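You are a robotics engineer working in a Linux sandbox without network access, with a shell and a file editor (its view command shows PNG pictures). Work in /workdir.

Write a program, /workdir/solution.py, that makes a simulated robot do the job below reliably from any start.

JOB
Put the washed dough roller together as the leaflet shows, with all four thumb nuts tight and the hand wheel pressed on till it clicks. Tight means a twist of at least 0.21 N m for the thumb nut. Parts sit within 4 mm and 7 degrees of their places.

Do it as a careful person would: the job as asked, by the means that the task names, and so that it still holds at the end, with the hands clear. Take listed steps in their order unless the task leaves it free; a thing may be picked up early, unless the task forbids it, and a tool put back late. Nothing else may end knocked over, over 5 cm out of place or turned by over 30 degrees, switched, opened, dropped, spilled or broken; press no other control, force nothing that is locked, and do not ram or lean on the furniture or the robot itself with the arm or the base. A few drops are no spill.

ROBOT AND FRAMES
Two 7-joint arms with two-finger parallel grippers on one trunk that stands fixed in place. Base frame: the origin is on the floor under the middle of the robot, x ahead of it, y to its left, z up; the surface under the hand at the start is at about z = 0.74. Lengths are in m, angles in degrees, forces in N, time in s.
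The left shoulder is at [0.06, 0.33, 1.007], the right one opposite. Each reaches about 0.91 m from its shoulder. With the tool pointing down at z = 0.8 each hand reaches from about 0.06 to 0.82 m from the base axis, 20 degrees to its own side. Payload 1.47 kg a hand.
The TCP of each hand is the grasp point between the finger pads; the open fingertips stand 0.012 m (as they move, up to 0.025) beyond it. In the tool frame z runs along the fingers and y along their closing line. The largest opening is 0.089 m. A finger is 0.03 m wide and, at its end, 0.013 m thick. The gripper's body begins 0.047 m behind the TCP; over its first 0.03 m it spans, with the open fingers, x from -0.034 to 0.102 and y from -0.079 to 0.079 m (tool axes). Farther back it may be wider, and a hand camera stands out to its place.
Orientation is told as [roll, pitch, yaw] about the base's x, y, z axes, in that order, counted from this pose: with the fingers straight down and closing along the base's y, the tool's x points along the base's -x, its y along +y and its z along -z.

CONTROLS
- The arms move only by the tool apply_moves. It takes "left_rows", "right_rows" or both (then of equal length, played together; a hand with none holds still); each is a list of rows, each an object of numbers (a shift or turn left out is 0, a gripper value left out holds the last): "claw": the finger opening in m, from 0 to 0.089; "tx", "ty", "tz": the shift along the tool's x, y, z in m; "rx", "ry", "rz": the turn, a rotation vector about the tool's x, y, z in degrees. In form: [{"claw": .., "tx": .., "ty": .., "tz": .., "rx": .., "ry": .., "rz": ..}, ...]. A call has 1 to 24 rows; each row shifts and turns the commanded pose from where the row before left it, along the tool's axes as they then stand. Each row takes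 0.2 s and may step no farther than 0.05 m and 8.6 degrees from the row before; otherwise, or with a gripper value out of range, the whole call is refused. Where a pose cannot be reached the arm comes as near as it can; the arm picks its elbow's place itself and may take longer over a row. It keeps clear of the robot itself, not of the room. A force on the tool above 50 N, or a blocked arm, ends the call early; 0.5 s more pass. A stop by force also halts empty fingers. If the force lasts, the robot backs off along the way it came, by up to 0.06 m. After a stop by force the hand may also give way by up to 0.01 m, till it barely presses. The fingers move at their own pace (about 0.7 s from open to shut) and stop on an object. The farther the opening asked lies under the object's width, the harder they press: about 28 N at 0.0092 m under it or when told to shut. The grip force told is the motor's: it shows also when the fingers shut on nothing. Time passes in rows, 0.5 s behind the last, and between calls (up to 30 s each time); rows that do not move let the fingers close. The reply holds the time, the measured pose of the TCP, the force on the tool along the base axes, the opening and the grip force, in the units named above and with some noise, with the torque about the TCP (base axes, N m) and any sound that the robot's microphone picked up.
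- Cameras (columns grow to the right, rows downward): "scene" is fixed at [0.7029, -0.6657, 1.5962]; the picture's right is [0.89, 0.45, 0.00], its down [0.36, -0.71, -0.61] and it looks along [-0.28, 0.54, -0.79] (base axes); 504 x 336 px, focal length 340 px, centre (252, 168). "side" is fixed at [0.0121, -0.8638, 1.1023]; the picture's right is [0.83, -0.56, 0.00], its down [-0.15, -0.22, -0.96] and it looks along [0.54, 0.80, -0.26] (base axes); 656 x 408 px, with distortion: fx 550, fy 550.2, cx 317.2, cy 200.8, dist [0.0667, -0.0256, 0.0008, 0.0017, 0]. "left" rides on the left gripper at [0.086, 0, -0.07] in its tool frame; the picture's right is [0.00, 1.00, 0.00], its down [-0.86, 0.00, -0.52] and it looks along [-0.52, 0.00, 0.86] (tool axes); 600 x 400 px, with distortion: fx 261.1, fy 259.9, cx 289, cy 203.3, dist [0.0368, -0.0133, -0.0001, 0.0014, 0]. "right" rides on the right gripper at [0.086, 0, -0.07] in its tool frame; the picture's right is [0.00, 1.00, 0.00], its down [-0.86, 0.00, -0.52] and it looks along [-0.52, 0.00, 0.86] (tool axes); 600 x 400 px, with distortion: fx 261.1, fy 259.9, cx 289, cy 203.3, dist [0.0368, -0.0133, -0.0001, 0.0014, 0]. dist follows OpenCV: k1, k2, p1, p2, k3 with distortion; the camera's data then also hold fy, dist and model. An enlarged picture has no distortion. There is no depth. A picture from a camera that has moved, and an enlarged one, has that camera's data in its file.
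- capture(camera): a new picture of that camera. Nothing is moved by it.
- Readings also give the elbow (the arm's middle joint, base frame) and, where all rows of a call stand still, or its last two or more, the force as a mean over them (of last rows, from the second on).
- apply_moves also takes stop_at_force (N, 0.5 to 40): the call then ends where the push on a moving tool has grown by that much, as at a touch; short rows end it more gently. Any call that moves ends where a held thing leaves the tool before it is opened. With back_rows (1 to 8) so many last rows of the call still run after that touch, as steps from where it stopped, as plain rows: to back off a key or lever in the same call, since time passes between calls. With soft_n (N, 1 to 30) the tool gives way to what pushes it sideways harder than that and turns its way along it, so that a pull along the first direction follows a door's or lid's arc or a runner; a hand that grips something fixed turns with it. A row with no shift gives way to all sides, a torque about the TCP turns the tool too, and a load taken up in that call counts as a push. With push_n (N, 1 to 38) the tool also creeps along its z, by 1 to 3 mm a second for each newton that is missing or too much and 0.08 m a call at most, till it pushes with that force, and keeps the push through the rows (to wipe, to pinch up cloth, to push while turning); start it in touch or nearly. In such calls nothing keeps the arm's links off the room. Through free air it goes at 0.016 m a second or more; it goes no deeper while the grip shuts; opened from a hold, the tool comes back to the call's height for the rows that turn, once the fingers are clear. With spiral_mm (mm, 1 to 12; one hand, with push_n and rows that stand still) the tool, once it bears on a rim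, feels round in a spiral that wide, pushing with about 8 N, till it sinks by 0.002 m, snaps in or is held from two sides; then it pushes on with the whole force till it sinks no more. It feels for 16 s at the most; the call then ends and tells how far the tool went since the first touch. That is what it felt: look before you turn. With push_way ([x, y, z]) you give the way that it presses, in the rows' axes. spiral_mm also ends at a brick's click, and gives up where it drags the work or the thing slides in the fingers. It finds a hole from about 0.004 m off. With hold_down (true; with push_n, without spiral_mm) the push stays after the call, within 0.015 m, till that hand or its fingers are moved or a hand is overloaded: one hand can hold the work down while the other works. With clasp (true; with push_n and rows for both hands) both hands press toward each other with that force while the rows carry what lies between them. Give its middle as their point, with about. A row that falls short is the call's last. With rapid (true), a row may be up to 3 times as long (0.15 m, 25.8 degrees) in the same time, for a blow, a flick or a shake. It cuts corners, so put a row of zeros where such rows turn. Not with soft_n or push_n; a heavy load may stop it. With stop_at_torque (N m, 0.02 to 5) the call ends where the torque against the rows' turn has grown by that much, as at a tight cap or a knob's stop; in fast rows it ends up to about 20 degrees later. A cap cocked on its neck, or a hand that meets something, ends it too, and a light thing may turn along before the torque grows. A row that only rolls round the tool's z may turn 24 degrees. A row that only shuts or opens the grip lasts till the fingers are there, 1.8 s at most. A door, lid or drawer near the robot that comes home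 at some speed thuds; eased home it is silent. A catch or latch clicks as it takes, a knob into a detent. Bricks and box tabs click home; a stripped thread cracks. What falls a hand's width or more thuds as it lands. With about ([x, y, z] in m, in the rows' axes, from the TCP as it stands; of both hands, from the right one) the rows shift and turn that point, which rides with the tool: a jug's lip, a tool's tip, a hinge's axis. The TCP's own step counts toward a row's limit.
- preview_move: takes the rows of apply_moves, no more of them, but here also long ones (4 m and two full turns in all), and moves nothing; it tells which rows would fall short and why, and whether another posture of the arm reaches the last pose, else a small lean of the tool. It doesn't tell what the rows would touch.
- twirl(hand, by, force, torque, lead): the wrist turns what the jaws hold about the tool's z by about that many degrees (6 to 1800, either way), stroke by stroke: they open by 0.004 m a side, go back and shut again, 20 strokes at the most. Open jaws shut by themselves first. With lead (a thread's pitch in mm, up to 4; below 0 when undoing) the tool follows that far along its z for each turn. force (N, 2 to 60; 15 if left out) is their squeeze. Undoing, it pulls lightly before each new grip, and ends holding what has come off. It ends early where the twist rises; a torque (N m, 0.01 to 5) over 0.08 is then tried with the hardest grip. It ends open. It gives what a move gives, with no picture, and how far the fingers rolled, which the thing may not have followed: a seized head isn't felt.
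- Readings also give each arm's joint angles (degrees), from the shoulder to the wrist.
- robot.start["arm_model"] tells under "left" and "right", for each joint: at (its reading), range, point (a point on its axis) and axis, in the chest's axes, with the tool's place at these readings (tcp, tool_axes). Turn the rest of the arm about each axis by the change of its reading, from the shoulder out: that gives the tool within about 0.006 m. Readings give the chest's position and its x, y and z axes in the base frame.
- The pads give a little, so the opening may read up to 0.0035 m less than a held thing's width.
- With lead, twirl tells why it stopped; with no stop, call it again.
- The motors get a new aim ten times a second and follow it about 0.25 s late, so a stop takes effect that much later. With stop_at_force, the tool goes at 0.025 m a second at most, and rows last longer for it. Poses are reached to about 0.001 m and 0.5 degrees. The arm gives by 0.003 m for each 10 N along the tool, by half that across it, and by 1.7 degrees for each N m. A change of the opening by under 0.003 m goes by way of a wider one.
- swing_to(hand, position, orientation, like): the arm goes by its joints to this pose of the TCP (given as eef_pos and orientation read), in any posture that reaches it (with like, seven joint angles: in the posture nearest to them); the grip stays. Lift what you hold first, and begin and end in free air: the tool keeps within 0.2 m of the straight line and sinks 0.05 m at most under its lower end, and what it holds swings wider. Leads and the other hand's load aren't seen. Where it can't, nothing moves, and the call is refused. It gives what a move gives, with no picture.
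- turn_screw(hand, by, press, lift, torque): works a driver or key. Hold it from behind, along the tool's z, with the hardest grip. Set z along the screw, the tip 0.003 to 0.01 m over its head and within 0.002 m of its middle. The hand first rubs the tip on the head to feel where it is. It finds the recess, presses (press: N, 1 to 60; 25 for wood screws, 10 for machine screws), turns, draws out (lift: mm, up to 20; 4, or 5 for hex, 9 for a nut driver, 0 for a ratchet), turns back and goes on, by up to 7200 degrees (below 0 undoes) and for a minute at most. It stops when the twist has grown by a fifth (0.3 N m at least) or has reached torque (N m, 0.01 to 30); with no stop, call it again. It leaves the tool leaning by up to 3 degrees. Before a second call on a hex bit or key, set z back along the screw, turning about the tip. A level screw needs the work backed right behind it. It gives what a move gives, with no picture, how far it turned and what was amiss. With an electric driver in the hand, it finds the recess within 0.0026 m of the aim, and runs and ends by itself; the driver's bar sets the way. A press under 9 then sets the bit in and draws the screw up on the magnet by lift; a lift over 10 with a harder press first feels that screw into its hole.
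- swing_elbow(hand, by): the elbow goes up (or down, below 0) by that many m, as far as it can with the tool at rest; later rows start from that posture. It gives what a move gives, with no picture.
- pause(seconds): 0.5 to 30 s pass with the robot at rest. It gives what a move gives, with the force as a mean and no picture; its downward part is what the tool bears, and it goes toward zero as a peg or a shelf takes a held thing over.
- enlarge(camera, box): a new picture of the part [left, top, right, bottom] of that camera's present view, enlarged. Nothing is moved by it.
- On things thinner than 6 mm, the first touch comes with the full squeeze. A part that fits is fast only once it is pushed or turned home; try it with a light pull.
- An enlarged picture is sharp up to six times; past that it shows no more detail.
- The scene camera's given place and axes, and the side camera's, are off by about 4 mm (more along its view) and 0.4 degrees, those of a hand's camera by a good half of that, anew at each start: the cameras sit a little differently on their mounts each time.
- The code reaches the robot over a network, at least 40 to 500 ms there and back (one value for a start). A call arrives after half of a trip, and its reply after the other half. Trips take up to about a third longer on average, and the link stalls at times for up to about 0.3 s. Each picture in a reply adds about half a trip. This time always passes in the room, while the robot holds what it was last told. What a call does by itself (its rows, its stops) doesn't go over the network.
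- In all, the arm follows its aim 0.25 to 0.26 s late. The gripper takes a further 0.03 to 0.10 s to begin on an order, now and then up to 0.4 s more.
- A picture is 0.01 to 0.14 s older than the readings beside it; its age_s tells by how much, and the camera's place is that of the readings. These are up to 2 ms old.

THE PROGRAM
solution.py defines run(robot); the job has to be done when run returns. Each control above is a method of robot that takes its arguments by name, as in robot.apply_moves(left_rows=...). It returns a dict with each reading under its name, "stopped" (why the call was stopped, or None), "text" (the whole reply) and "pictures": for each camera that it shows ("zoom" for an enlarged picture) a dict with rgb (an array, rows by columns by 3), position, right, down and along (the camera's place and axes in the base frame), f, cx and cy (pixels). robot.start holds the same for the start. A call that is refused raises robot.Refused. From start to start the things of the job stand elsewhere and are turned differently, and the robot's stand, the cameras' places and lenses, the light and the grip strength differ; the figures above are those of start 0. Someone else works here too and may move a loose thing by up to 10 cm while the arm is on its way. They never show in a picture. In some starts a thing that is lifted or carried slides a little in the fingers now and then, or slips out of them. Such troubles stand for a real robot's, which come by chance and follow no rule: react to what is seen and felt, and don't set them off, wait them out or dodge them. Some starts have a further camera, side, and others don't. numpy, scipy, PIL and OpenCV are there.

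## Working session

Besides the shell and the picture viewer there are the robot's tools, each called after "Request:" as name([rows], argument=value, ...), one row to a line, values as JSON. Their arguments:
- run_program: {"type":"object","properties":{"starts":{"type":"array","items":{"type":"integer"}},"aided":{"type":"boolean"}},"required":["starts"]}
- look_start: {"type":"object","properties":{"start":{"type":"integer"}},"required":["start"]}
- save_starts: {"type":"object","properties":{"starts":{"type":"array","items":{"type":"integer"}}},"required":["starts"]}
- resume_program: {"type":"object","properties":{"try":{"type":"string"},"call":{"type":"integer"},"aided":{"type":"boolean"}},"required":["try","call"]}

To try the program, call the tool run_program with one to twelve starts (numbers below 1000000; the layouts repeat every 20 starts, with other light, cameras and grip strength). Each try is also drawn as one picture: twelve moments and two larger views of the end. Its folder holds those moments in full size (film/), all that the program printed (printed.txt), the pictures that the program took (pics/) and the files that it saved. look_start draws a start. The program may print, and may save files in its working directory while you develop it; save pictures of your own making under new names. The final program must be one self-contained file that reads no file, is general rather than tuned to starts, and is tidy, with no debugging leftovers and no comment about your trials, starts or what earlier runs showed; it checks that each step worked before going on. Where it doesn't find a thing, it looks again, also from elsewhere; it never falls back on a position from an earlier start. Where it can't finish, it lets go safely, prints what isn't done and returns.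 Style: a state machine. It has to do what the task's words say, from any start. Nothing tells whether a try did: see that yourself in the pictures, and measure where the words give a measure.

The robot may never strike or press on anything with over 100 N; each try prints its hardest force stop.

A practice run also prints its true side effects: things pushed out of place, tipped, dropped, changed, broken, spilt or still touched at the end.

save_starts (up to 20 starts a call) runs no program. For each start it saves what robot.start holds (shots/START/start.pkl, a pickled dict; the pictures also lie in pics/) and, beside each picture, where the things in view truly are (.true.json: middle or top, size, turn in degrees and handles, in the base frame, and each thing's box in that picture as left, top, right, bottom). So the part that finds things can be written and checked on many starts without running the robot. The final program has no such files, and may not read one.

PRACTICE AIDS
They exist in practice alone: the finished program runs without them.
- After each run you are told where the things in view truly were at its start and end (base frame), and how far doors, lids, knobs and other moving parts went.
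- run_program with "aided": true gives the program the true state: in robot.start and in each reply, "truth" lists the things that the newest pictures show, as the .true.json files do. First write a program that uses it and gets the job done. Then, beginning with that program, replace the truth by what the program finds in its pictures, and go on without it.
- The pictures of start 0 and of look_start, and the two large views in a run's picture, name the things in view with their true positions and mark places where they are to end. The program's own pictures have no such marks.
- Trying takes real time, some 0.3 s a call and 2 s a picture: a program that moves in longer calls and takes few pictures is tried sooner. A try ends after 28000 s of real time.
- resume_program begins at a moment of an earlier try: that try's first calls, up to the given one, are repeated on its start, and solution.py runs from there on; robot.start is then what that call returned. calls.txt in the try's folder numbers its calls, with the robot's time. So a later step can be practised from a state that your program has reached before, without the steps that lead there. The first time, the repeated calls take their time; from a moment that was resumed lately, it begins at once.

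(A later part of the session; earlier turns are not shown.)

View /workdir/dev/tile_scene0.png

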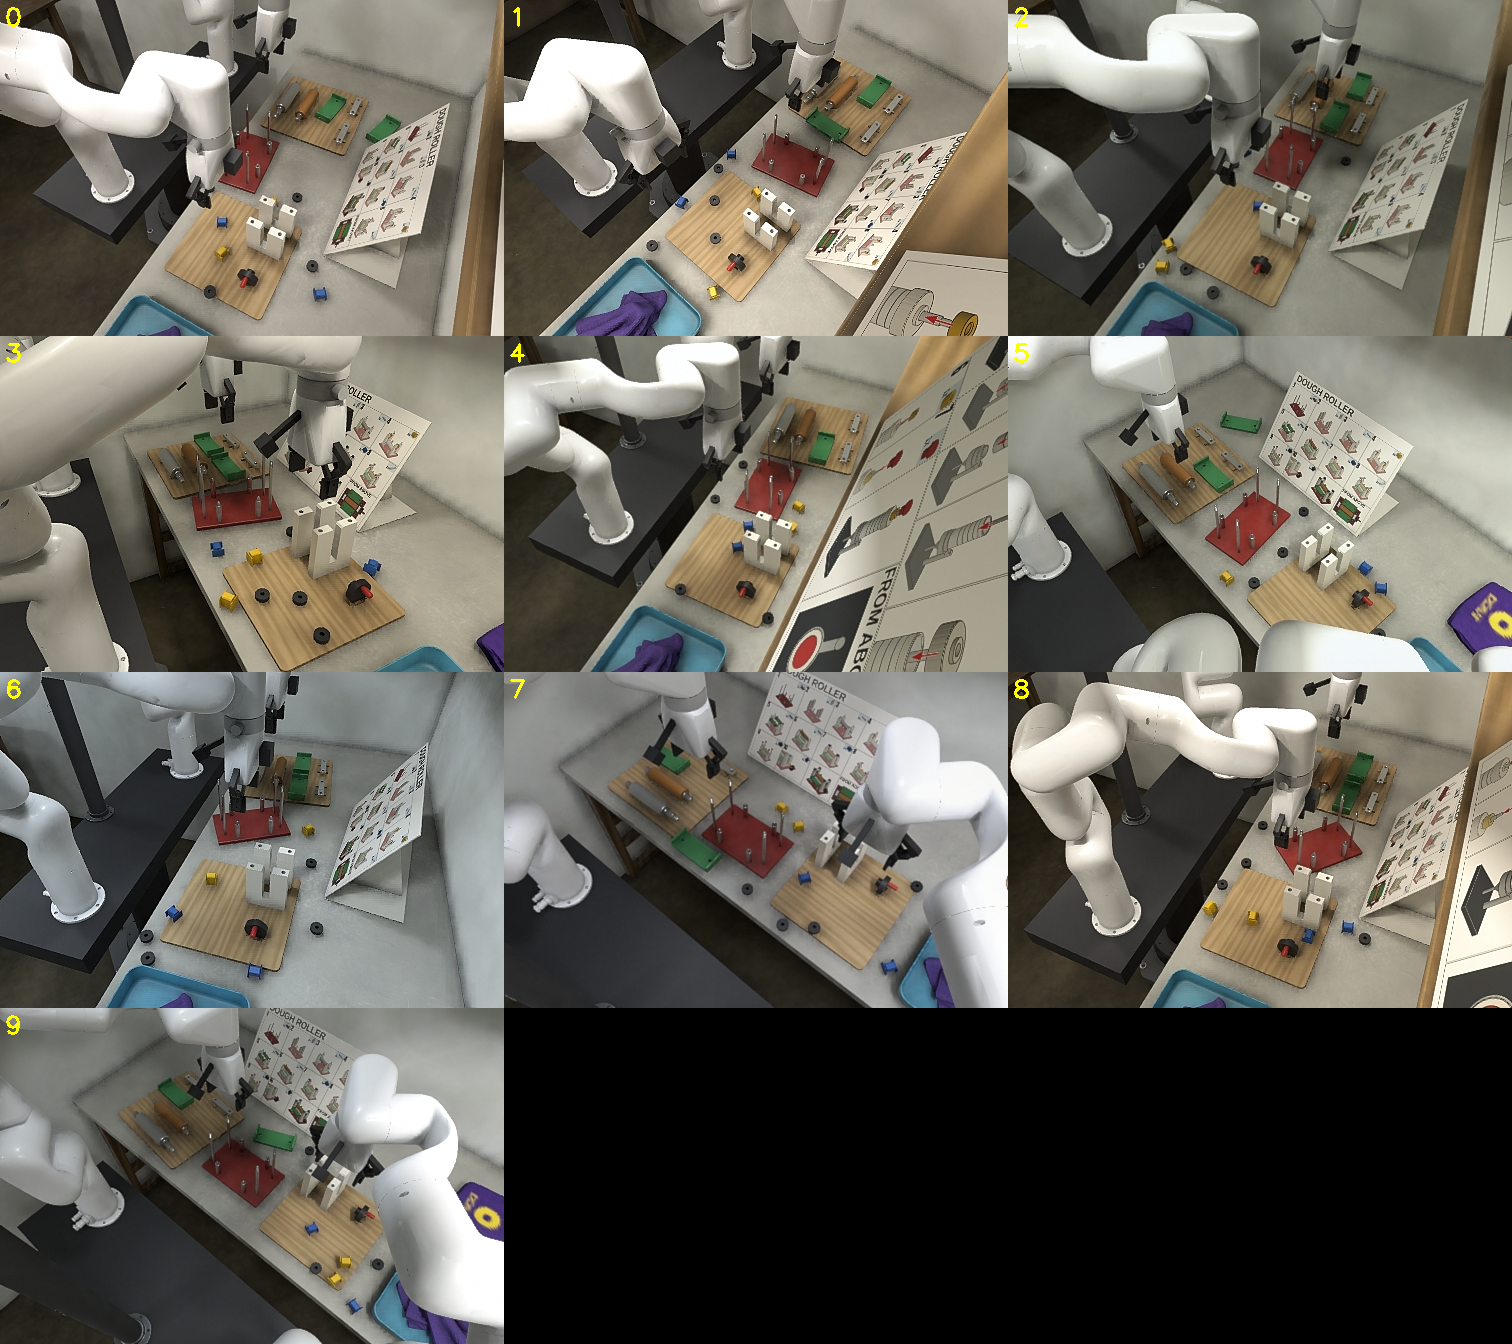

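View /workdir/dev/tile_scene1.png

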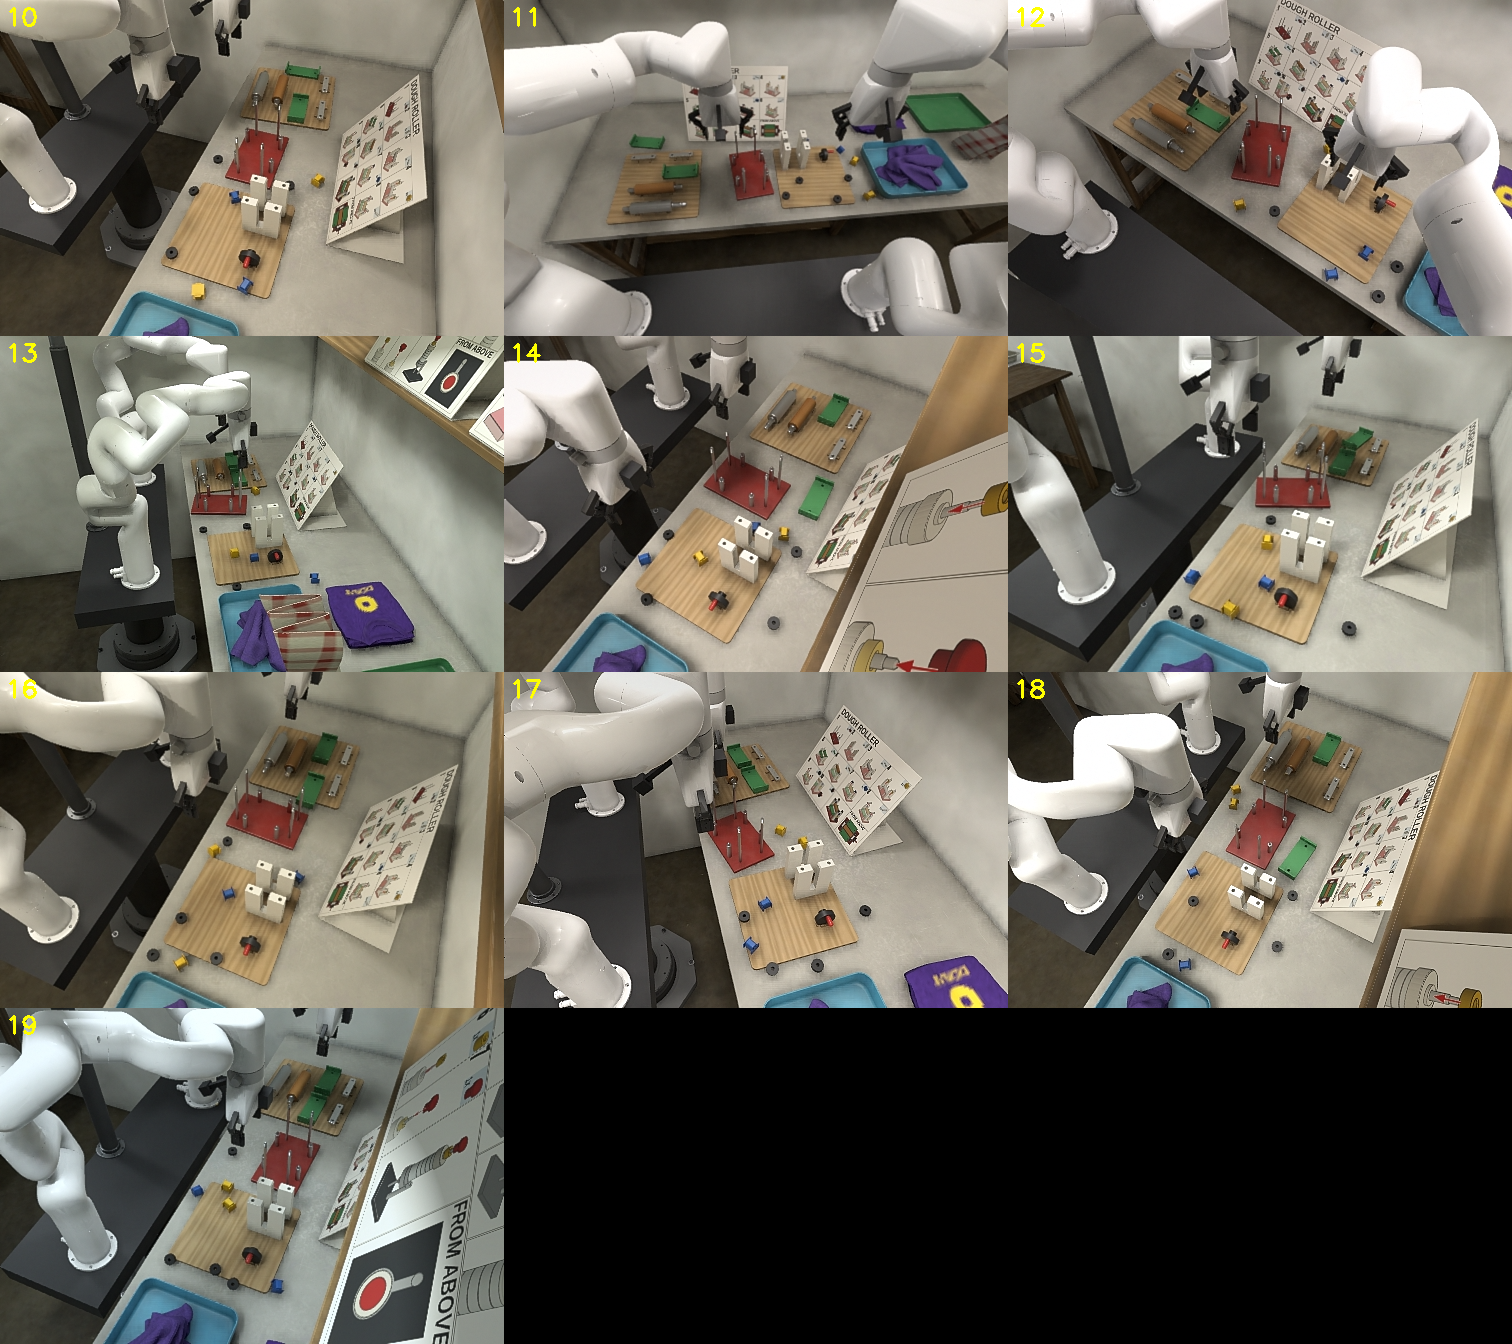

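```bash
cd /workdir; cat > dev/lib0.py <<'E'
import numpy as np, cv2, pickle
from scipy.spatial.transform import Rotation as Rot
from PIL import Image
R0=np.diag([-1.,1,-1])
def rpy(r,p,y): return Rot.from_euler('xyz',[r,p,y],degrees=True).as_matrix()@R0
class H:
    def __init__(s,robot): s.r=robot; s.last=robot.start
    def pose(s,h): return np.array(s.last[h+'_eef_pos']), rpy(*s.last[h+'_orientation'])
    def rows(s,p0,Ra,p1,Rb,step=0.04,ang=8):
        rv=Rot.from_matrix(Ra.T@Rb).as_rotvec()
        n=max(1,int(np.ceil(max(np.linalg.norm(p1-p0)/step,np.degrees(np.linalg.norm(rv))/ang))))
        out=[];R=Ra
        for i in range(n):
            t=R.T@(p1-p0)/n; w=np.degrees(rv/n)
            out.append(dict(tx=t[0],ty=t[1],tz=t[2],rx=w[0],ry=w[1],rz=w[2]))
            R=R@Rot.from_rotvec(rv/n).as_matrix()
        return [{k:float(v) for k,v in r.items()} for r in out]
    def go(s,h,p,R=None,step=0.04,**kw):
        p0,Ra=s.pose(h)
        if R is None: R=Ra
        rows=s.rows(p0,Ra,np.array(p,float),R,step)
        for i in range(0,len(rows),24):
            s.last=s.r.apply_moves(**{h+'_rows':rows[i:i+24]},**kw)
        print('go',h,np.round(p,4),'->',s.last[h+'_eef_pos'],s.last[h+'_orientation'],s.last['stopped'],list(s.last.get('pictures',{})))
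        return s.last
    def claw(s,h,w):
        s.last=s.r.apply_moves(**{h+'_rows':[dict(claw=w)]})
        print('claw',h,w,s.last[h+'_width'],s.last[h+'_finger_force'])
        return s.last
    def snap(s,h,name,box=None):
        r=s.r.capture(camera=h) if box is None else s.r.enlarge(camera=h,box=box)
        k=h if box is None else 'zoom'
        Image.fromarray(r['pictures'][k]['rgb']).save(name+'.png')
        pickle.dump(r,open(name+'.pkl','wb'))
        return r
E
cat dev/lib0.py > solution.py; cat >> solution.py <<'E'
def run(robot):
    h=H(robot)
    r=h.go('left',[0.56,0.0,1.05],rpy(0,-30,0))
    print(r['text'])
    r=h.snap('left','a0'); print(r['text'])
    r=h.snap('left','a1',[150,100,450,300]); print(r['text']); print({k:v for k,v in r['pictures']['zoom'].items() if k!='rgb'}, r['pictures']['zoom']['rgb'].shape)
E
```

```text
(no output)
```

Request:
run_program(starts=[0], aided=true)

```text
start 0: the program ran to its end; ended at 3 s after 3 calls; force stops 0; side effects: none; picture: runs/003_start0/film.png
truly, at the start (base frame, m): roller base middle [0.379, -0.058, 0.821], turned 95.0 degrees; steel roller middle [0.381, 0.25, 0.769], turned -180.0 degrees; wooden roller middle [0.456, 0.26, 0.769], turned -180.0 degrees; side frame middle [0.56, -0.24, 0.81], turned -90.0 degrees; gap block middle [0.469, -0.375, 0.765], turned -102.0 degrees; top block middle [0.732, -0.353, 0.753], turned -149.0 degrees; top bar middle [0.615, 0.335, 0.761], turned -180.0 degrees; feed table middle [0.734, 0.276, 0.753], turned 73.0 degrees; side frame middle [0.56, -0.31, 0.81], turned -90.0 degrees; gap block middle [0.518, -0.172, 0.756], turned 53.0 degrees; top block middle [0.424, -0.296, 0.762], turned 27.0 degrees; top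 bar middle [0.615, 0.185, 0.761], turned -180.0 degrees; feed table middle [0.537, 0.288, 0.762], turned -99.0 degrees; hand wheel middle [0.561, -0.412, 0.775], turned 178.0 degrees; thumb nut middle [0.69, -0.294, 0.747], turned -169.0 degrees; thumb nut middle [0.575, -0.117, 0.747], turned -59.0 degrees
truly, at the end (base frame, m): roller base middle [0.379, -0.058, 0.821], turned 95.0 degrees; steel roller middle [0.381, 0.25, 0.769], turned -180.0 degrees; wooden roller middle [0.456, 0.26, 0.769], turned -180.0 degrees; side frame middle [0.56, -0.24, 0.81], turned -90.0 degrees; gap block middle [0.469, -0.375, 0.765], turned -102.0 degrees; top block middle [0.732, -0.353, 0.753], turned -149.0 degrees; top bar middle [0.615, 0.335, 0.761], turned -180.0 degrees; feed table middle [0.734, 0.276, 0.753], turned 73.0 degrees; side frame middle [0.56, -0.31, 0.81], turned -90.0 degrees; gap block middle [0.518, -0.172, 0.756], turned 53.0 degrees; top block middle [0.424, -0.296, 0.762], turned 27.0 degrees; top bar middle [0.615, 0.185, 0.761], turned -180.0 degrees; feed table middle [0.537, 0.288, 0.762], turned -99.0 degrees; hand wheel middle [0.561, -0.412, 0.775], turned 178.0 degrees; thumb nut middle [0.69, -0.294, 0.747], turned -169.0 degrees; thumb nut middle [0.575, -0.117, 0.747], turned -59.0 degrees
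go left [0.56 0.   1.05] -> [0.5603, 0.001, 1.0497] [0.2, -29.8, -0.3] None []
time_s: 1.9
left_eef_pos: [0.5603, 0.001, 1.0497]
left_orientation: [0.2, -29.8, -0.3]
left_wrist_force: [-0.1, 0.3, 0.0]
left_ft_torque: [0.0, -0.02, -0.01]
left_width: 0.0889
left_finger_force: 0.1
left_joint angles: [33.3, 6.3, 5.5, 104.9, -25.7, 47.8, -127.6]
left_elbow: [0.1273, 0.2806, 1.2938]
right_eef_pos: [0.4549, -0.3409, 1.0211]
right_orientation: [0.0, 0.0, 0.0]
right_wrist_force: [-0.2, -0.3, -0.7]
right_ft_torque: [-0.02, -0.04, -0.01]
right_width: 0.0889
right_finger_force: 0.0
right_joint angles: [67.7, -33.1, -55.8, 123.1, -27.5, 78.5, -157.4]
right_elbow: [0.0487, -0.4719, 1.2691]
left joints allow a turn about the tool's z of: [50.0, -300.0]
chest position: [-0.0001, -0.0001, 1.007]
chest axes: [[1.0, -0.0001, 0.0], [0.0001, 1.0, 0.0], [0.0, 0.0, 1.0]]
taken
1.98 times; it has an f, cx and cy of its own
{'position': array([0.4517, 0.002 , 1.0695]), 'right': array([1.6e-03, 1.0e+00, 3.0e-04]), 'down': array([ 0.4848, -0.0011,  0.8746]), 'along': array([ 0.8746, -0.0012, -0.4848]), 'f': 517.0, 'cx': 279.4, 'cy': 204.2, 'age_s': 0.025} (396, 600, 3)
```

```bash
cd /workdir; ls -R runs/003_start0; cat runs/003_start0/calls.txt; python3 -c "
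from PIL import Image
import glob
f=glob.glob('runs/003_start0/**/a0.png',recursive=True)[0]
Image.open(f).rotate(180).resize((1200,800),Image.LANCZOS).save('dev/v.png')"
```

```text
runs/003_start0:
a0.pkl
a0.png
a1.pkl
a1.png
calls.txt
film
film.png
pics
printed.txt
solution.py

runs/003_start0/film:
00_0s.png
01_0s.png
02_0s.png
03_0s.png
04_0s.png
05_0s.png
06_3s.png
07_3s.png
08_3s.png
09_3s.png
10_3s.png
11_3s.png

runs/003_start0/pics:
000_left.json
000_left.png
000_right.json
000_right.png
000_scene.json
000_scene.png
000_side.json
000_side.png
002_left.json
002_left.png
003_zoom.json
003_zoom.png
1 1.9 s apply_moves
2 2.2 s capture
3 2.8 s enlarge
```

View /workdir/dev/v.png

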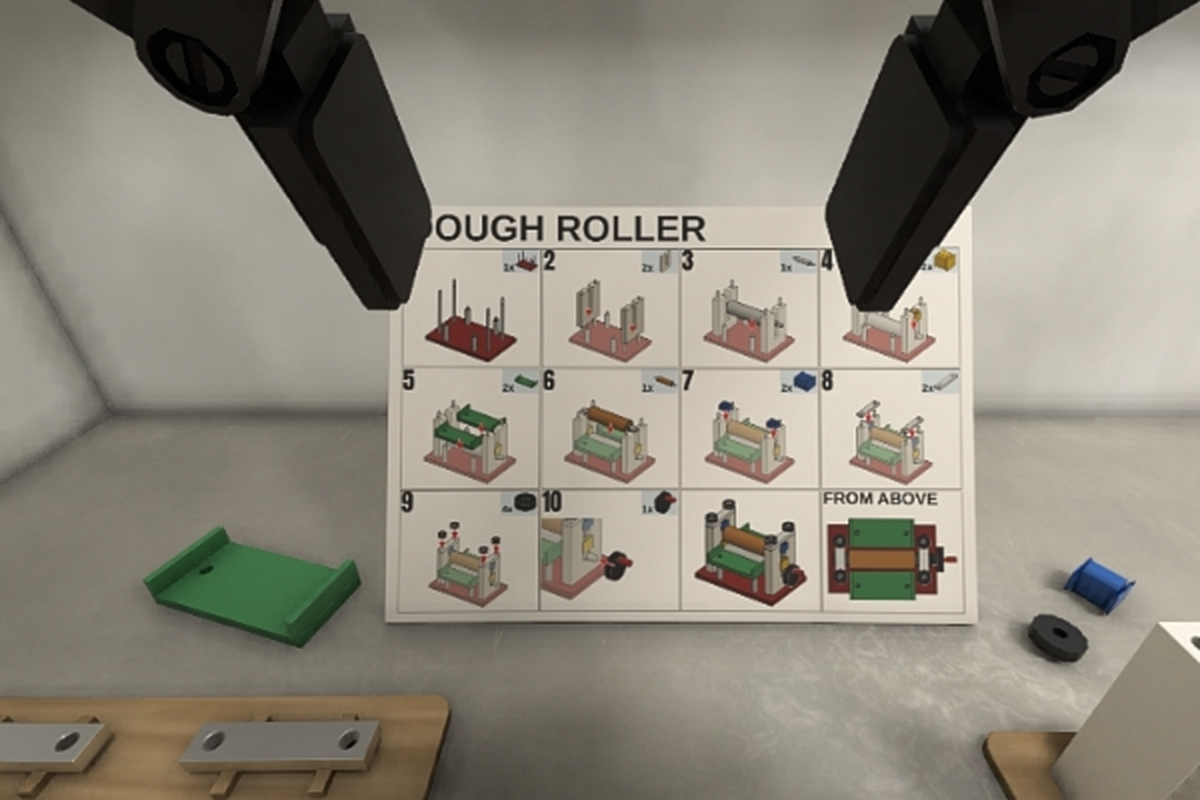

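```bash
cd /workdir; cat dev/lib0.py > solution.py; cat >> solution.py <<'E'
def run(robot):
    h=H(robot)
    r=h.go('left',[0.58,0.0,1.08],rpy(0,-36,0))
    r=h.snap('left','a0')
    for i in range(3):
        for j in range(3):
            u=110+i*95; v=50+j*62
            h.snap('left',f'l{i}{j}',[u,v,u+105,v+70])
    h.go('left',[0.42,0.26,0.90],rpy(0,0,0))
    h.snap('left','b0')
    h.snap('left','b1',[100,0,300,200])
    h.snap('left','b2',[300,0,500,200])
    h.go('left',[0.58,0.26,0.88],rpy(0,0,0))
    h.snap('left','b3',[100,20,500,260])
    h.go('left',[0.36,0.10,1.00],rpy(0,0,0))
    h.go('left',[0.36,-0.03,0.98],rpy(0,0,0))
    h.snap('left','b4',[80,0,480,260])
    h.go('left',[0.36,0.3,1.0],rpy(0,0,0))
    h.go('right',[0.50,-0.37,0.93],rpy(0,0,0))
    h.snap('right','c0')
    h.snap('right','c1',[180,40,380,220])
    h.go('right',[0.50,-0.42,0.95],rpy(0,0,0))
    h.go('right',[0.50,-0.46,0.95],rpy(0,0,60))
    h.snap('right','c2')
    h.go('right',[0.54,-0.42,0.93],rpy(0,0,90))
    h.snap('right','c3')
    h.go('right',[0.54,-0.42,1.05],rpy(0,0,0))
    h.snap('side','d0',[330,190,530,350])
    h.snap('side','d1',[130,160,330,320])
    h.snap('side','d2',[420,270,510,340])
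E
```

```text
(no output)
```

Request:
run_program(starts=[0])

```text
start 0: the program ran to its end; ended at 36 s after 33 calls; force stops 0; side effects: none; picture: runs/004_start0/film.png
truly, at the start (base frame, m): roller base middle [0.379, -0.058, 0.821], turned 95.0 degrees; steel roller middle [0.381, 0.25, 0.769], turned -180.0 degrees; wooden roller middle [0.456, 0.26, 0.769], turned -180.0 degrees; side frame middle [0.56, -0.24, 0.81], turned -90.0 degrees; gap block middle [0.469, -0.375, 0.765], turned -102.0 degrees; top block middle [0.732, -0.353, 0.753], turned -149.0 degrees; top bar middle [0.615, 0.335, 0.761], turned -180.0 degrees; feed table middle [0.734, 0.276, 0.753], turned 73.0 degrees; side frame middle [0.56, -0.31, 0.81], turned -90.0 degrees; gap block middle [0.518, -0.172, 0.756], turned 53.0 degrees; top block middle [0.424, -0.296, 0.762], turned 27.0 degrees; top bar middle [0.615, 0.185, 0.761], turned -180.0 degrees; feed table middle [0.537, 0.288, 0.762], turned -99.0 degrees; hand wheel middle [0.561, -0.412, 0.775], turned 178.0 degrees; thumb nut middle [0.69, -0.294, 0.747], turned -169.0 degrees; thumb nut middle [0.575, -0.117, 0.747], turned -59.0 degrees
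truly, at the end (base frame, m): roller base middle [0.379, -0.058, 0.821], turned 95.0 degrees; steel roller middle [0.381, 0.25, 0.769], turned -180.0 degrees; wooden roller middle [0.456, 0.26, 0.769], turned -180.0 degrees; side frame middle [0.56, -0.24, 0.81], turned -90.0 degrees; gap block middle [0.469, -0.375, 0.765], turned -102.0 degrees; top block middle [0.732, -0.353, 0.753], turned -149.0 degrees; top bar middle [0.615, 0.335, 0.761], turned -180.0 degrees; feed table middle [0.734, 0.276, 0.753], turned 73.0 degrees; side frame middle [0.56, -0.31, 0.81], turned -90.0 degrees; gap block middle [0.518, -0.172, 0.756], turned 53.0 degrees; top block middle [0.424, -0.296, 0.762], turned 27.0 degrees; top bar middle [0.615, 0.185, 0.761], turned -180.0 degrees; feed table middle [0.537, 0.288, 0.762], turned -99.0 degrees; hand wheel middle [0.561, -0.412, 0.775], turned 178.0 degrees; thumb nut middle [0.69, -0.294, 0.747], turned -169.0 degrees; thumb nut middle [0.575, -0.117, 0.747], turned -59.0 degrees
go left [0.58 0.   1.08] -> [0.5799, 0.0001, 1.0797] [0.0, -35.8, -0.1] None []
go left [0.42 0.26 0.9 ] -> [0.4212, 0.259, 0.9001] [-0.1, -0.6, -0.1] None []
go left [0.58 0.26 0.88] -> [0.5803, 0.2611, 0.8781] [0.2, 0.5, -0.1] None []
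go left [0.36 0.1  1.  ] -> [0.3602, 0.1002, 1.002] [-0.3, -0.3, 0.4] None []
go left [ 0.36 -0.03  0.98] -> [0.3582, -0.0307, 0.9785] [0.2, 0.4, -0.2] None []
go left [0.36 0.3  1.  ] -> [0.3623, 0.3002, 0.9992] [0.0, 0.2, -0.2] None []
go right [ 0.5  -0.37  0.93] -> [0.5006, -0.3703, 0.9299] [0.0, 0.1, 0.1] None []
go right [ 0.5  -0.42  0.95] -> [0.5007, -0.4187, 0.95] [0.1, -0.1, 0.2] None []
go right [ 0.5  -0.46  0.95] -> [0.4996, -0.4436, 0.9492] [0.1, -0.2, 34.7] None []
go right [ 0.54 -0.42  0.93] -> [0.4995, -0.4435, 0.9496] [0.0, -0.1, 34.7] None []
go right [ 0.54 -0.42  1.05] -> [0.5396, -0.4196, 1.0502] [0.1, 0.0, -0.1] None []
```

```bash
cd /workdir; python3 -c "
from PIL import Image
import numpy as np
d='runs/004_start0/'
rows=[np.hstack([np.array(Image.open(d+f'l{i}{j}.png')) for i in range(3)]) for j in range(3)]
Image.fromarray(np.vstack(rows)).rotate(180).save('dev/v.png')
"
```

```text
(no output)
```

View /workdir/dev/v.png

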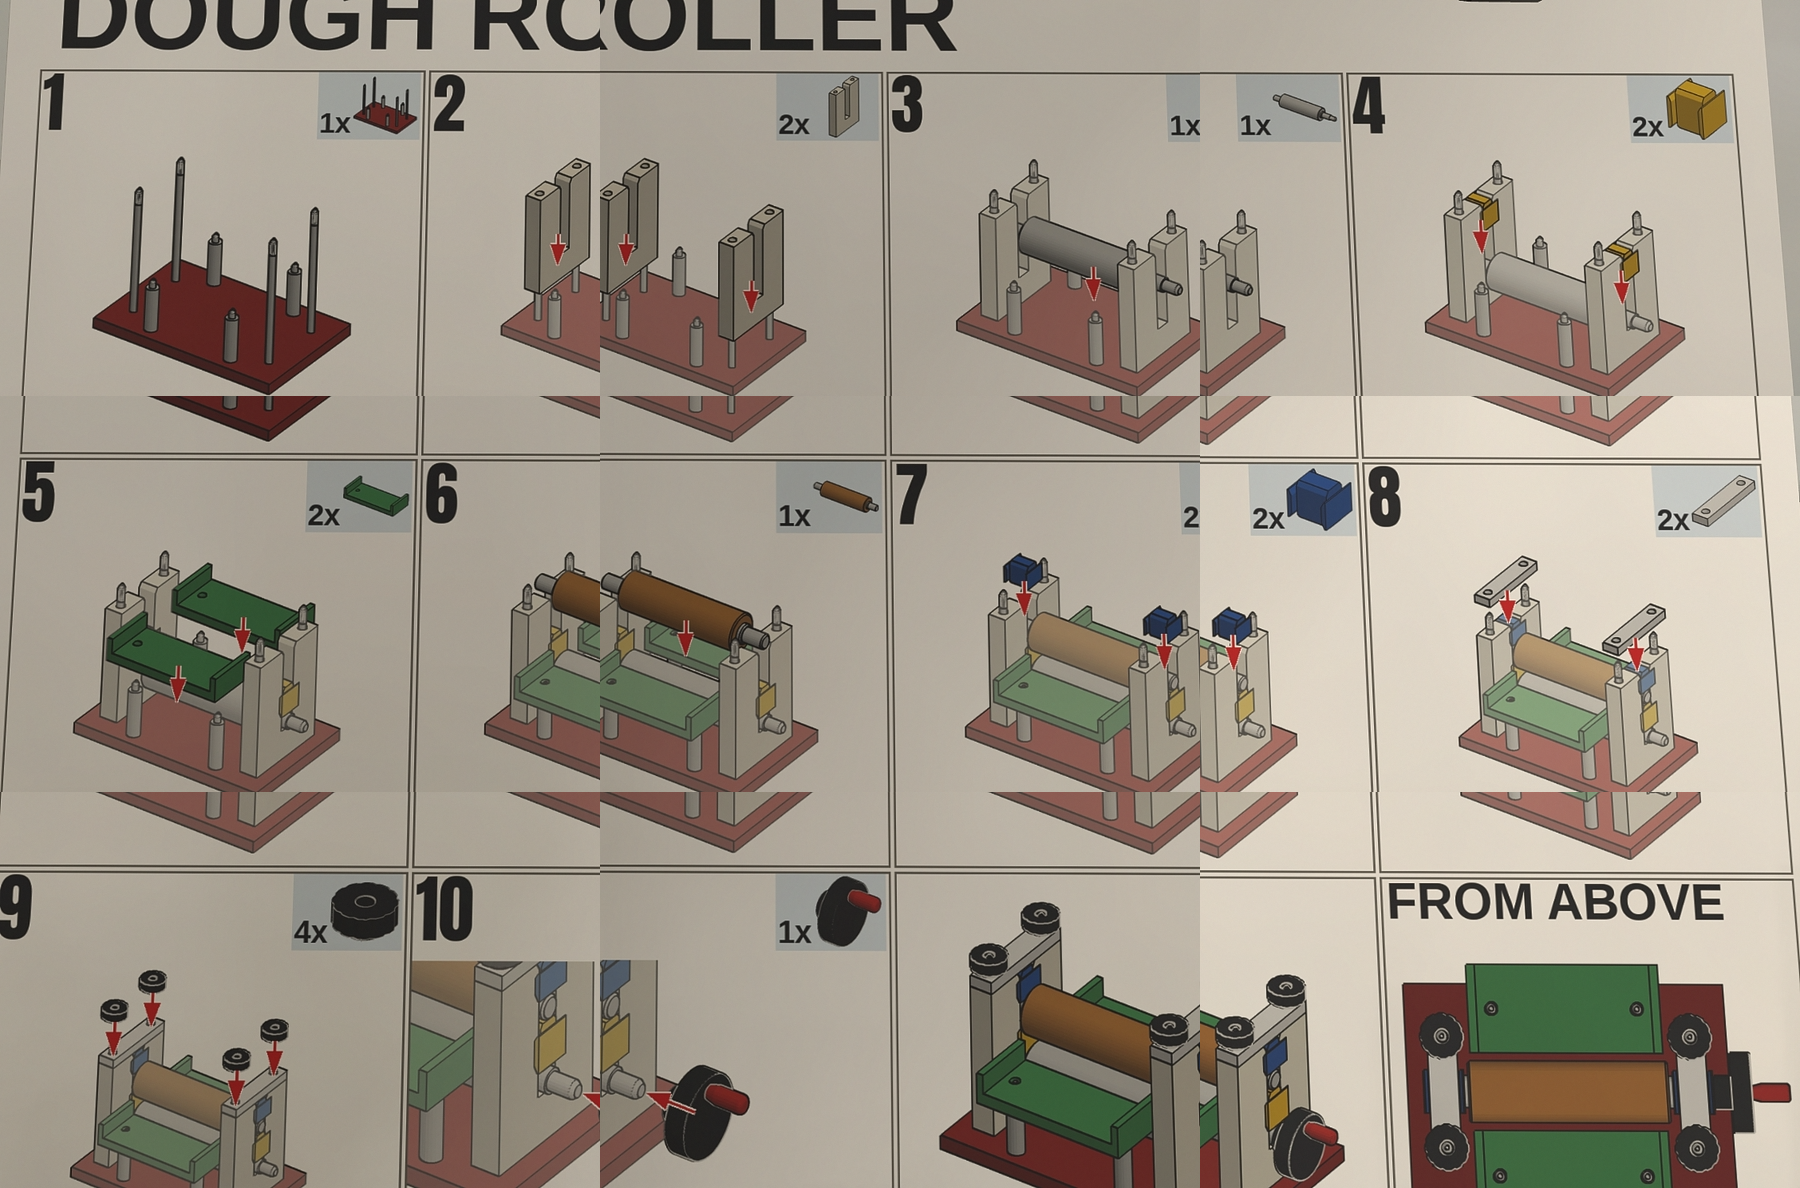

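```bash
cd /workdir; cat > dev/mos.py <<'E'
import sys, numpy as np, cv2
from PIL import Image
# usage: mos.py out cols cellw files...
out,cols,w=sys.argv[1],int(sys.argv[2]),int(sys.argv[3])
ims=[Image.open(f).convert('RGB') for f in sys.argv[4:]]
ims=[np.array(i.resize((w,round(i.height*w/i.width)),Image.LANCZOS)) for i in ims]
for i,f in zip(ims,sys.argv[4:]): cv2.putText(i,f.split('/')[-1][:-4],(3,14),0,0.5,(255,255,0),1)
rows=[]
for k in range(0,len(ims),cols):
    r=ims[k:k+cols]; h=max(i.shape[0] for i in r)
    c=np.zeros((h,w*cols,3),np.uint8)
    for j,i in enumerate(r): c[:i.shape[0],j*w:(j+1)*w]=i
    rows.append(c)
Image.fromarray(np.vstack(rows)).save(out)
E
d=runs/004_start0; python3 dev/mos.py dev/v.png 3 600 $d/b1.png $d/b2.png $d/c1.png $d/b3.png $d/b4.png $d/c2.png $d/d0.png $d/d1.png $d/d2.png
```

```text
(no output)
```

View /workdir/dev/v.png

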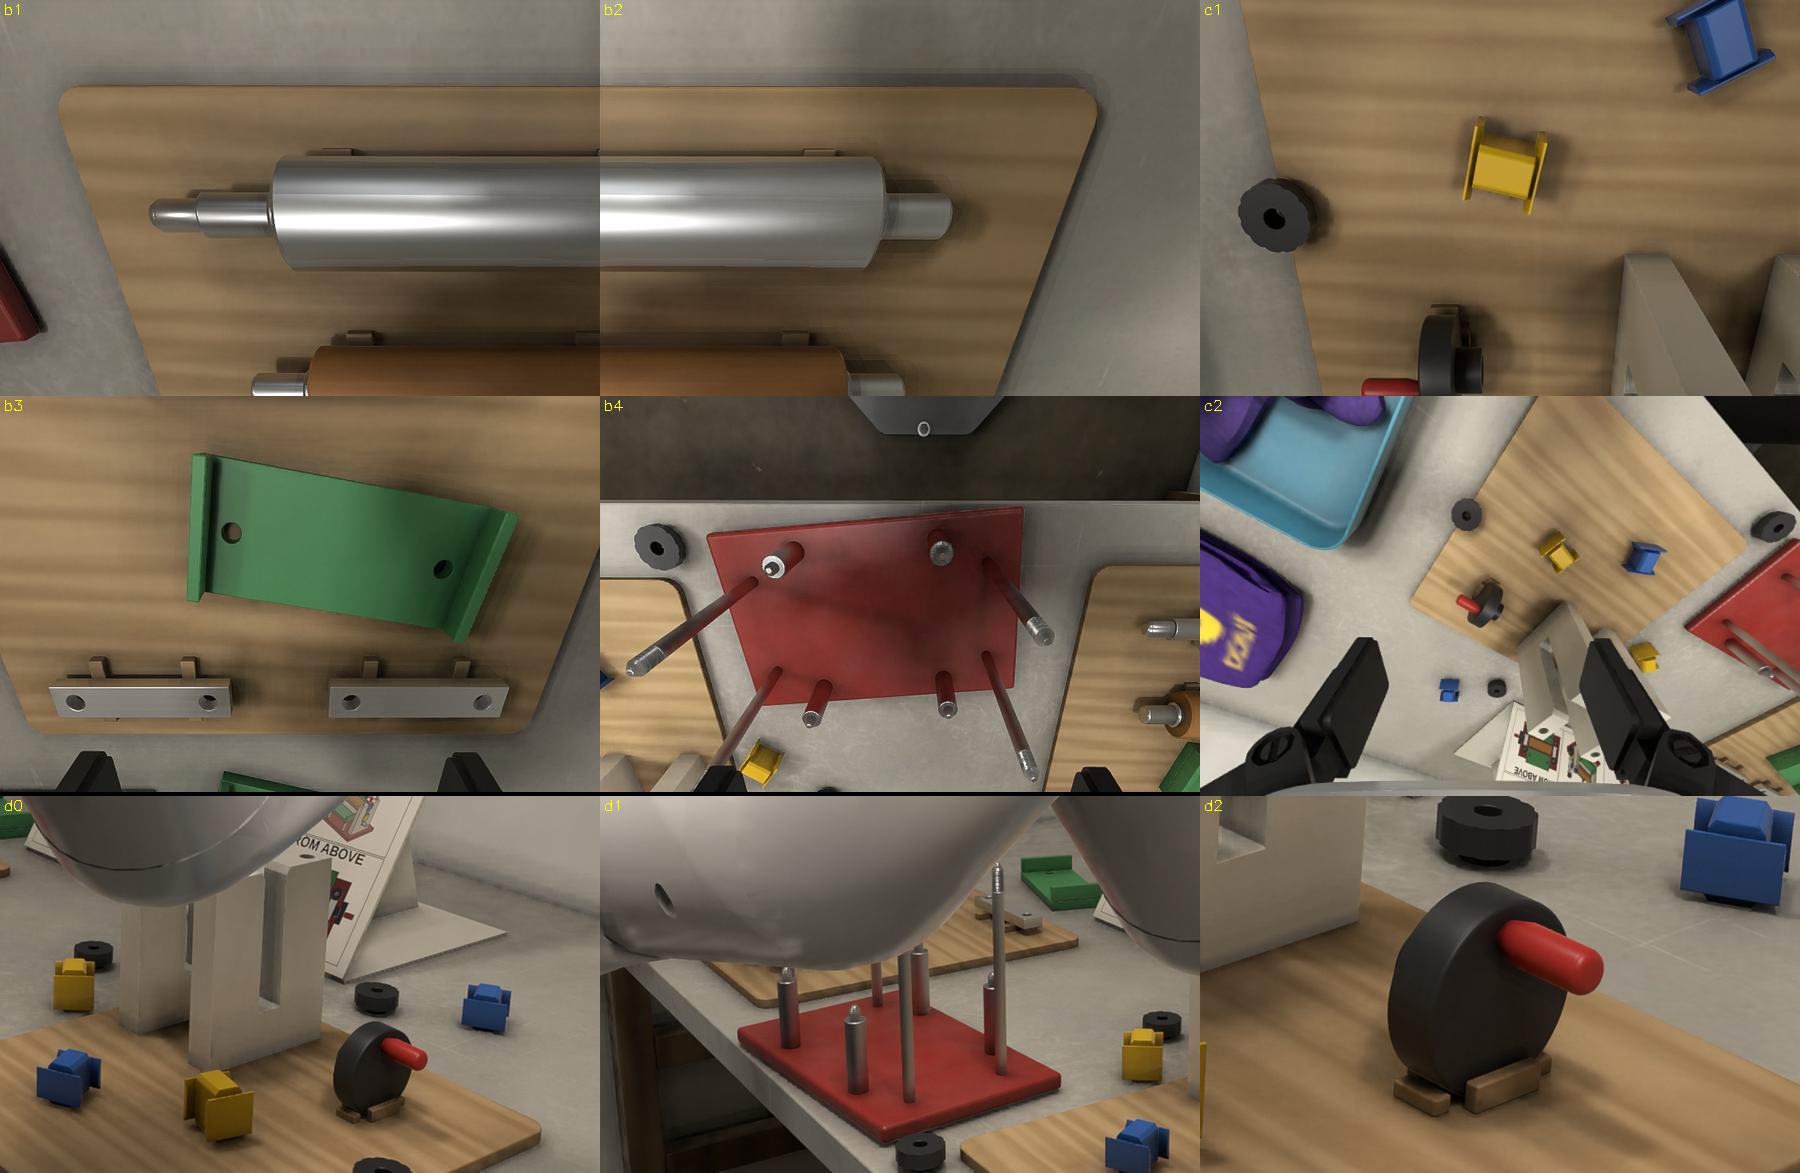

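```bash
cd /workdir; cat dev/lib0.py > solution.py; cat >> solution.py <<'E'
def proj(c,P):
    d=np.array(P)-c['position']; x=d@c['right']/(d@c['along']); y=d@c['down']/(d@c['along'])
    return c['cx']+c['f']*x, c['cy']+c['f']*y
def run(robot):
    h=H(robot)
    P=[0.37,-0.34,1.03]
    c=robot.start['pictures']['side']
    u,v=proj(c,[0.37,-0.34,1.09])
    box=[int(u-135),int(v-84),int(u+135),int(v+84)]
    print(box)
    def show(t): print(t,h.last['time_s'],h.last['right_eef_pos'],h.last['right_orientation'],h.last['right_wrist_force'],h.last['right_joint angles'])
    h.go('right',P,rpy(0,0,-34.5)); show('go')
    for i in range(3):
        h.last=robot.pause(seconds=0.5); show('pause')
    for i in range(3):
        h.last=robot.apply_moves(right_rows=[{}]); show('zero')
    for d in (0.0005,0.0005,0.0005,-0.0005,-0.0005,-0.0005,0.002,-0.002):
        h.last=robot.apply_moves(right_rows=[{'tx':d}]); show(f'tx {d}')
    for d in (0.3,0.3,0.3,-0.3,-0.3,-0.3):
        h.last=robot.apply_moves(right_rows=[{'rz':d}]); show(f'rz {d}')
    h.go('right',P,rpy(0,0,-34.5)); show('go')
    h.snap('side','g_side',box)
    h.go('right',P,rpy(0,0,-124.5)); h.go('right',P,rpy(0,0,-124.5))
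    for w in (0.089,0.058,0.03,0.0):
        h.claw('right',w); show('claw')
        h.snap('side',f'g_face{int(w*1000)}',box)
        h.snap('right',f'f{int(w*1000)}')
    h.go('right',P,rpy(0,0,-214.5)); h.go('right',P,rpy(0,0,-214.5)); show('')
    h.snap('side','g_side2',box)
    u,v=proj(c,[0.37,-0.34,1.15])
    h.snap('side','g_all',[int(u-240),0,int(u+240),260])
E
```

```text
(no output)
```

Request:
run_program(starts=[0])

```text
start 0: the program crashed; ended at 23 s after 23 calls; force stops 0; side effects: none; picture: runs/005_start0/film.png
truly, at the start (base frame, m): roller base middle [0.379, -0.058, 0.821], turned 95.0 degrees; steel roller middle [0.381, 0.25, 0.769], turned -180.0 degrees; wooden roller middle [0.456, 0.26, 0.769], turned -180.0 degrees; side frame middle [0.56, -0.24, 0.81], turned -90.0 degrees; gap block middle [0.469, -0.375, 0.765], turned -102.0 degrees; top block middle [0.732, -0.353, 0.753], turned -149.0 degrees; top bar middle [0.615, 0.335, 0.761], turned -180.0 degrees; feed table middle [0.734, 0.276, 0.753], turned 73.0 degrees; side frame middle [0.56, -0.31, 0.81], turned -90.0 degrees; gap block middle [0.518, -0.172, 0.756], turned 53.0 degrees; top block middle [0.424, -0.296, 0.762], turned 27.0 degrees; top bar middle [0.615, 0.185, 0.761], turned -180.0 degrees; feed table middle [0.537, 0.288, 0.762], turned -99.0 degrees; hand wheel middle [0.561, -0.412, 0.775], turned 178.0 degrees; thumb nut middle [0.69, -0.294, 0.747], turned -169.0 degrees; thumb nut middle [0.575, -0.117, 0.747], turned -59.0 degrees
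truly, at the end (base frame, m): roller base middle [0.379, -0.058, 0.821], turned 95.0 degrees; steel roller middle [0.381, 0.25, 0.769], turned -180.0 degrees; wooden roller middle [0.456, 0.26, 0.769], turned -180.0 degrees; side frame middle [0.56, -0.24, 0.81], turned -90.0 degrees; gap block middle [0.469, -0.375, 0.765], turned -102.0 degrees; top block middle [0.732, -0.353, 0.753], turned -149.0 degrees; top bar middle [0.615, 0.335, 0.761], turned -180.0 degrees; feed table middle [0.734, 0.276, 0.753], turned 73.0 degrees; side frame middle [0.56, -0.31, 0.81], turned -90.0 degrees; gap block middle [0.518, -0.172, 0.756], turned 53.0 degrees; top block middle [0.424, -0.296, 0.762], turned 27.0 degrees; top bar middle [0.615, 0.185, 0.761], turned -180.0 degrees; feed table middle [0.537, 0.288, 0.762], turned -99.0 degrees; hand wheel middle [0.561, -0.412, 0.775], turned 178.0 degrees; thumb nut middle [0.69, -0.294, 0.747], turned -169.0 degrees; thumb nut middle [0.575, -0.117, 0.747], turned -59.0 degrees
 83.4, -121.6]
tx 0.0005 11.4 [0.3688, -0.3394, 1.0299] [-0.1, 0.0, -34.5] [0.2, -0.2, 0.1] [48.6, -44.3, -36.3, 135.4, -24.6, 83.4, -121.6]
tx -0.0005 12.4 [0.3688, -0.3394, 1.0299] [-0.1, 0.0, -34.5] [-0.5, 1.0, -0.4] [48.6, -44.3, -36.3, 135.4, -24.6, 83.4, -121.6]
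tx -0.0005 13.3 [0.3688, -0.3394, 1.0299] [-0.1, 0.0, -34.5] [0.5, 0.3, 0.1] [48.6, -44.3, -36.3, 135.4, -24.6, 83.4, -121.6]
tx -0.0005 14.3 [0.3705, -0.3401, 1.03] [-0.1, 0.0, -34.5] [0.4, -0.2, -0.4] [48.7, -44.0, -36.5, 135.2, -24.7, 83.3, -121.8]
tx 0.002 15.3 [0.3683, -0.3395, 1.0297] [-0.1, 0.0, -34.5] [-0.6, -0.5, -0.9] [48.5, -44.4, -36.2, 135.5, -24.6, 83.5, -121.6]
tx -0.002 16.3 [0.3705, -0.3402, 1.0298] [-0.1, 0.0, -34.5] [0.3, -1.0, 0.5] [48.6, -44.0, -36.5, 135.2, -24.6, 83.3, -121.8]
rz 0.3 17.2 [0.3704, -0.3402, 1.0298] [-0.1, 0.0, -34.5] [0.0, 0.2, -0.3] [48.6, -44.0, -36.5, 135.2, -24.7, 83.3, -121.8]
rz 0.3 18.2 [0.3704, -0.3402, 1.0298] [-0.1, 0.0, -35.0] [-0.1, -0.7, -0.4] [48.5, -43.9, -36.4, 135.2, -24.6, 83.3, -121.4]
rz 0.3 19.2 [0.3704, -0.3402, 1.0298] [-0.1, 0.0, -35.5] [0.0, 0.6, 0.1] [48.3, -43.9, -36.3, 135.2, -24.5, 83.2, -121.0]
rz -0.3 20.2 [0.3704, -0.3401, 1.0297] [-0.1, 0.0, -35.0] [0.0, 0.3, -0.3] [48.5, -43.9, -36.4, 135.2, -24.6, 83.3, -121.4]
rz -0.3 21.1 [0.3704, -0.3402, 1.0298] [-0.1, 0.0, -35.0] [0.1, 0.1, 0.4] [48.5, -43.9, -36.4, 135.2, -24.6, 83.3, -121.4]
rz -0.3 22.1 [0.37, -0.3405, 1.0299] [-0.1, 0.0, -34.5] [0.6, 0.6, 0.0] [48.5, -44.1, -36.4, 135.3, -24.7, 83.4, -121.8]
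go right [ 0.37 -0.34  1.03] -> [0.3701, -0.3405, 1.0299] [-0.1, 0.0, -34.5] None []
go 23.1 [0.3701, -0.3405, 1.0299] [-0.1, 0.0, -34.5] [0.2, 0.0, 0.3] [48.5, -44.1, -36.4, 135.3, -24.7, 83.4, -121.8]
Traceback (most recent call last):
  File "solution.py", line 57, in run
    h.snap('side','g_side',box)
    ~~~~~~^^^^^^^^^^^^^^^^^^^^^
  File "solution.py", line 31, in snap
    r=s.r.capture(camera=h) if box is None else s.r.enlarge(camera=h,box=box)
                                                ~~~~~~~~~~~^^^^^^^^^^^^^^^^^^
Refused: -21 is not a number from 0 to 408
```

```bash
cd /workdir; d=$(ls -d runs/*|tail -1); python3 dev/mos.py dev/v.png 2 656 $d/g_side.png $d/g_side2.png $d/g_face89.png $d/g_face58.png $d/g_face0.png $d/g_all.png
```

```text
Traceback (most recent call last):
  File "/workdir/dev/mos.py", line 5, in <module>
    ims=[Image.open(f).convert('RGB') for f in sys.argv[4:]]
         ~~~~~~~~~~^^^
    fp = builtins.open(filename, "rb")
FileNotFoundError: [Errno 2] No such file or directory: 'runs/005_start0/g_side.png'
```

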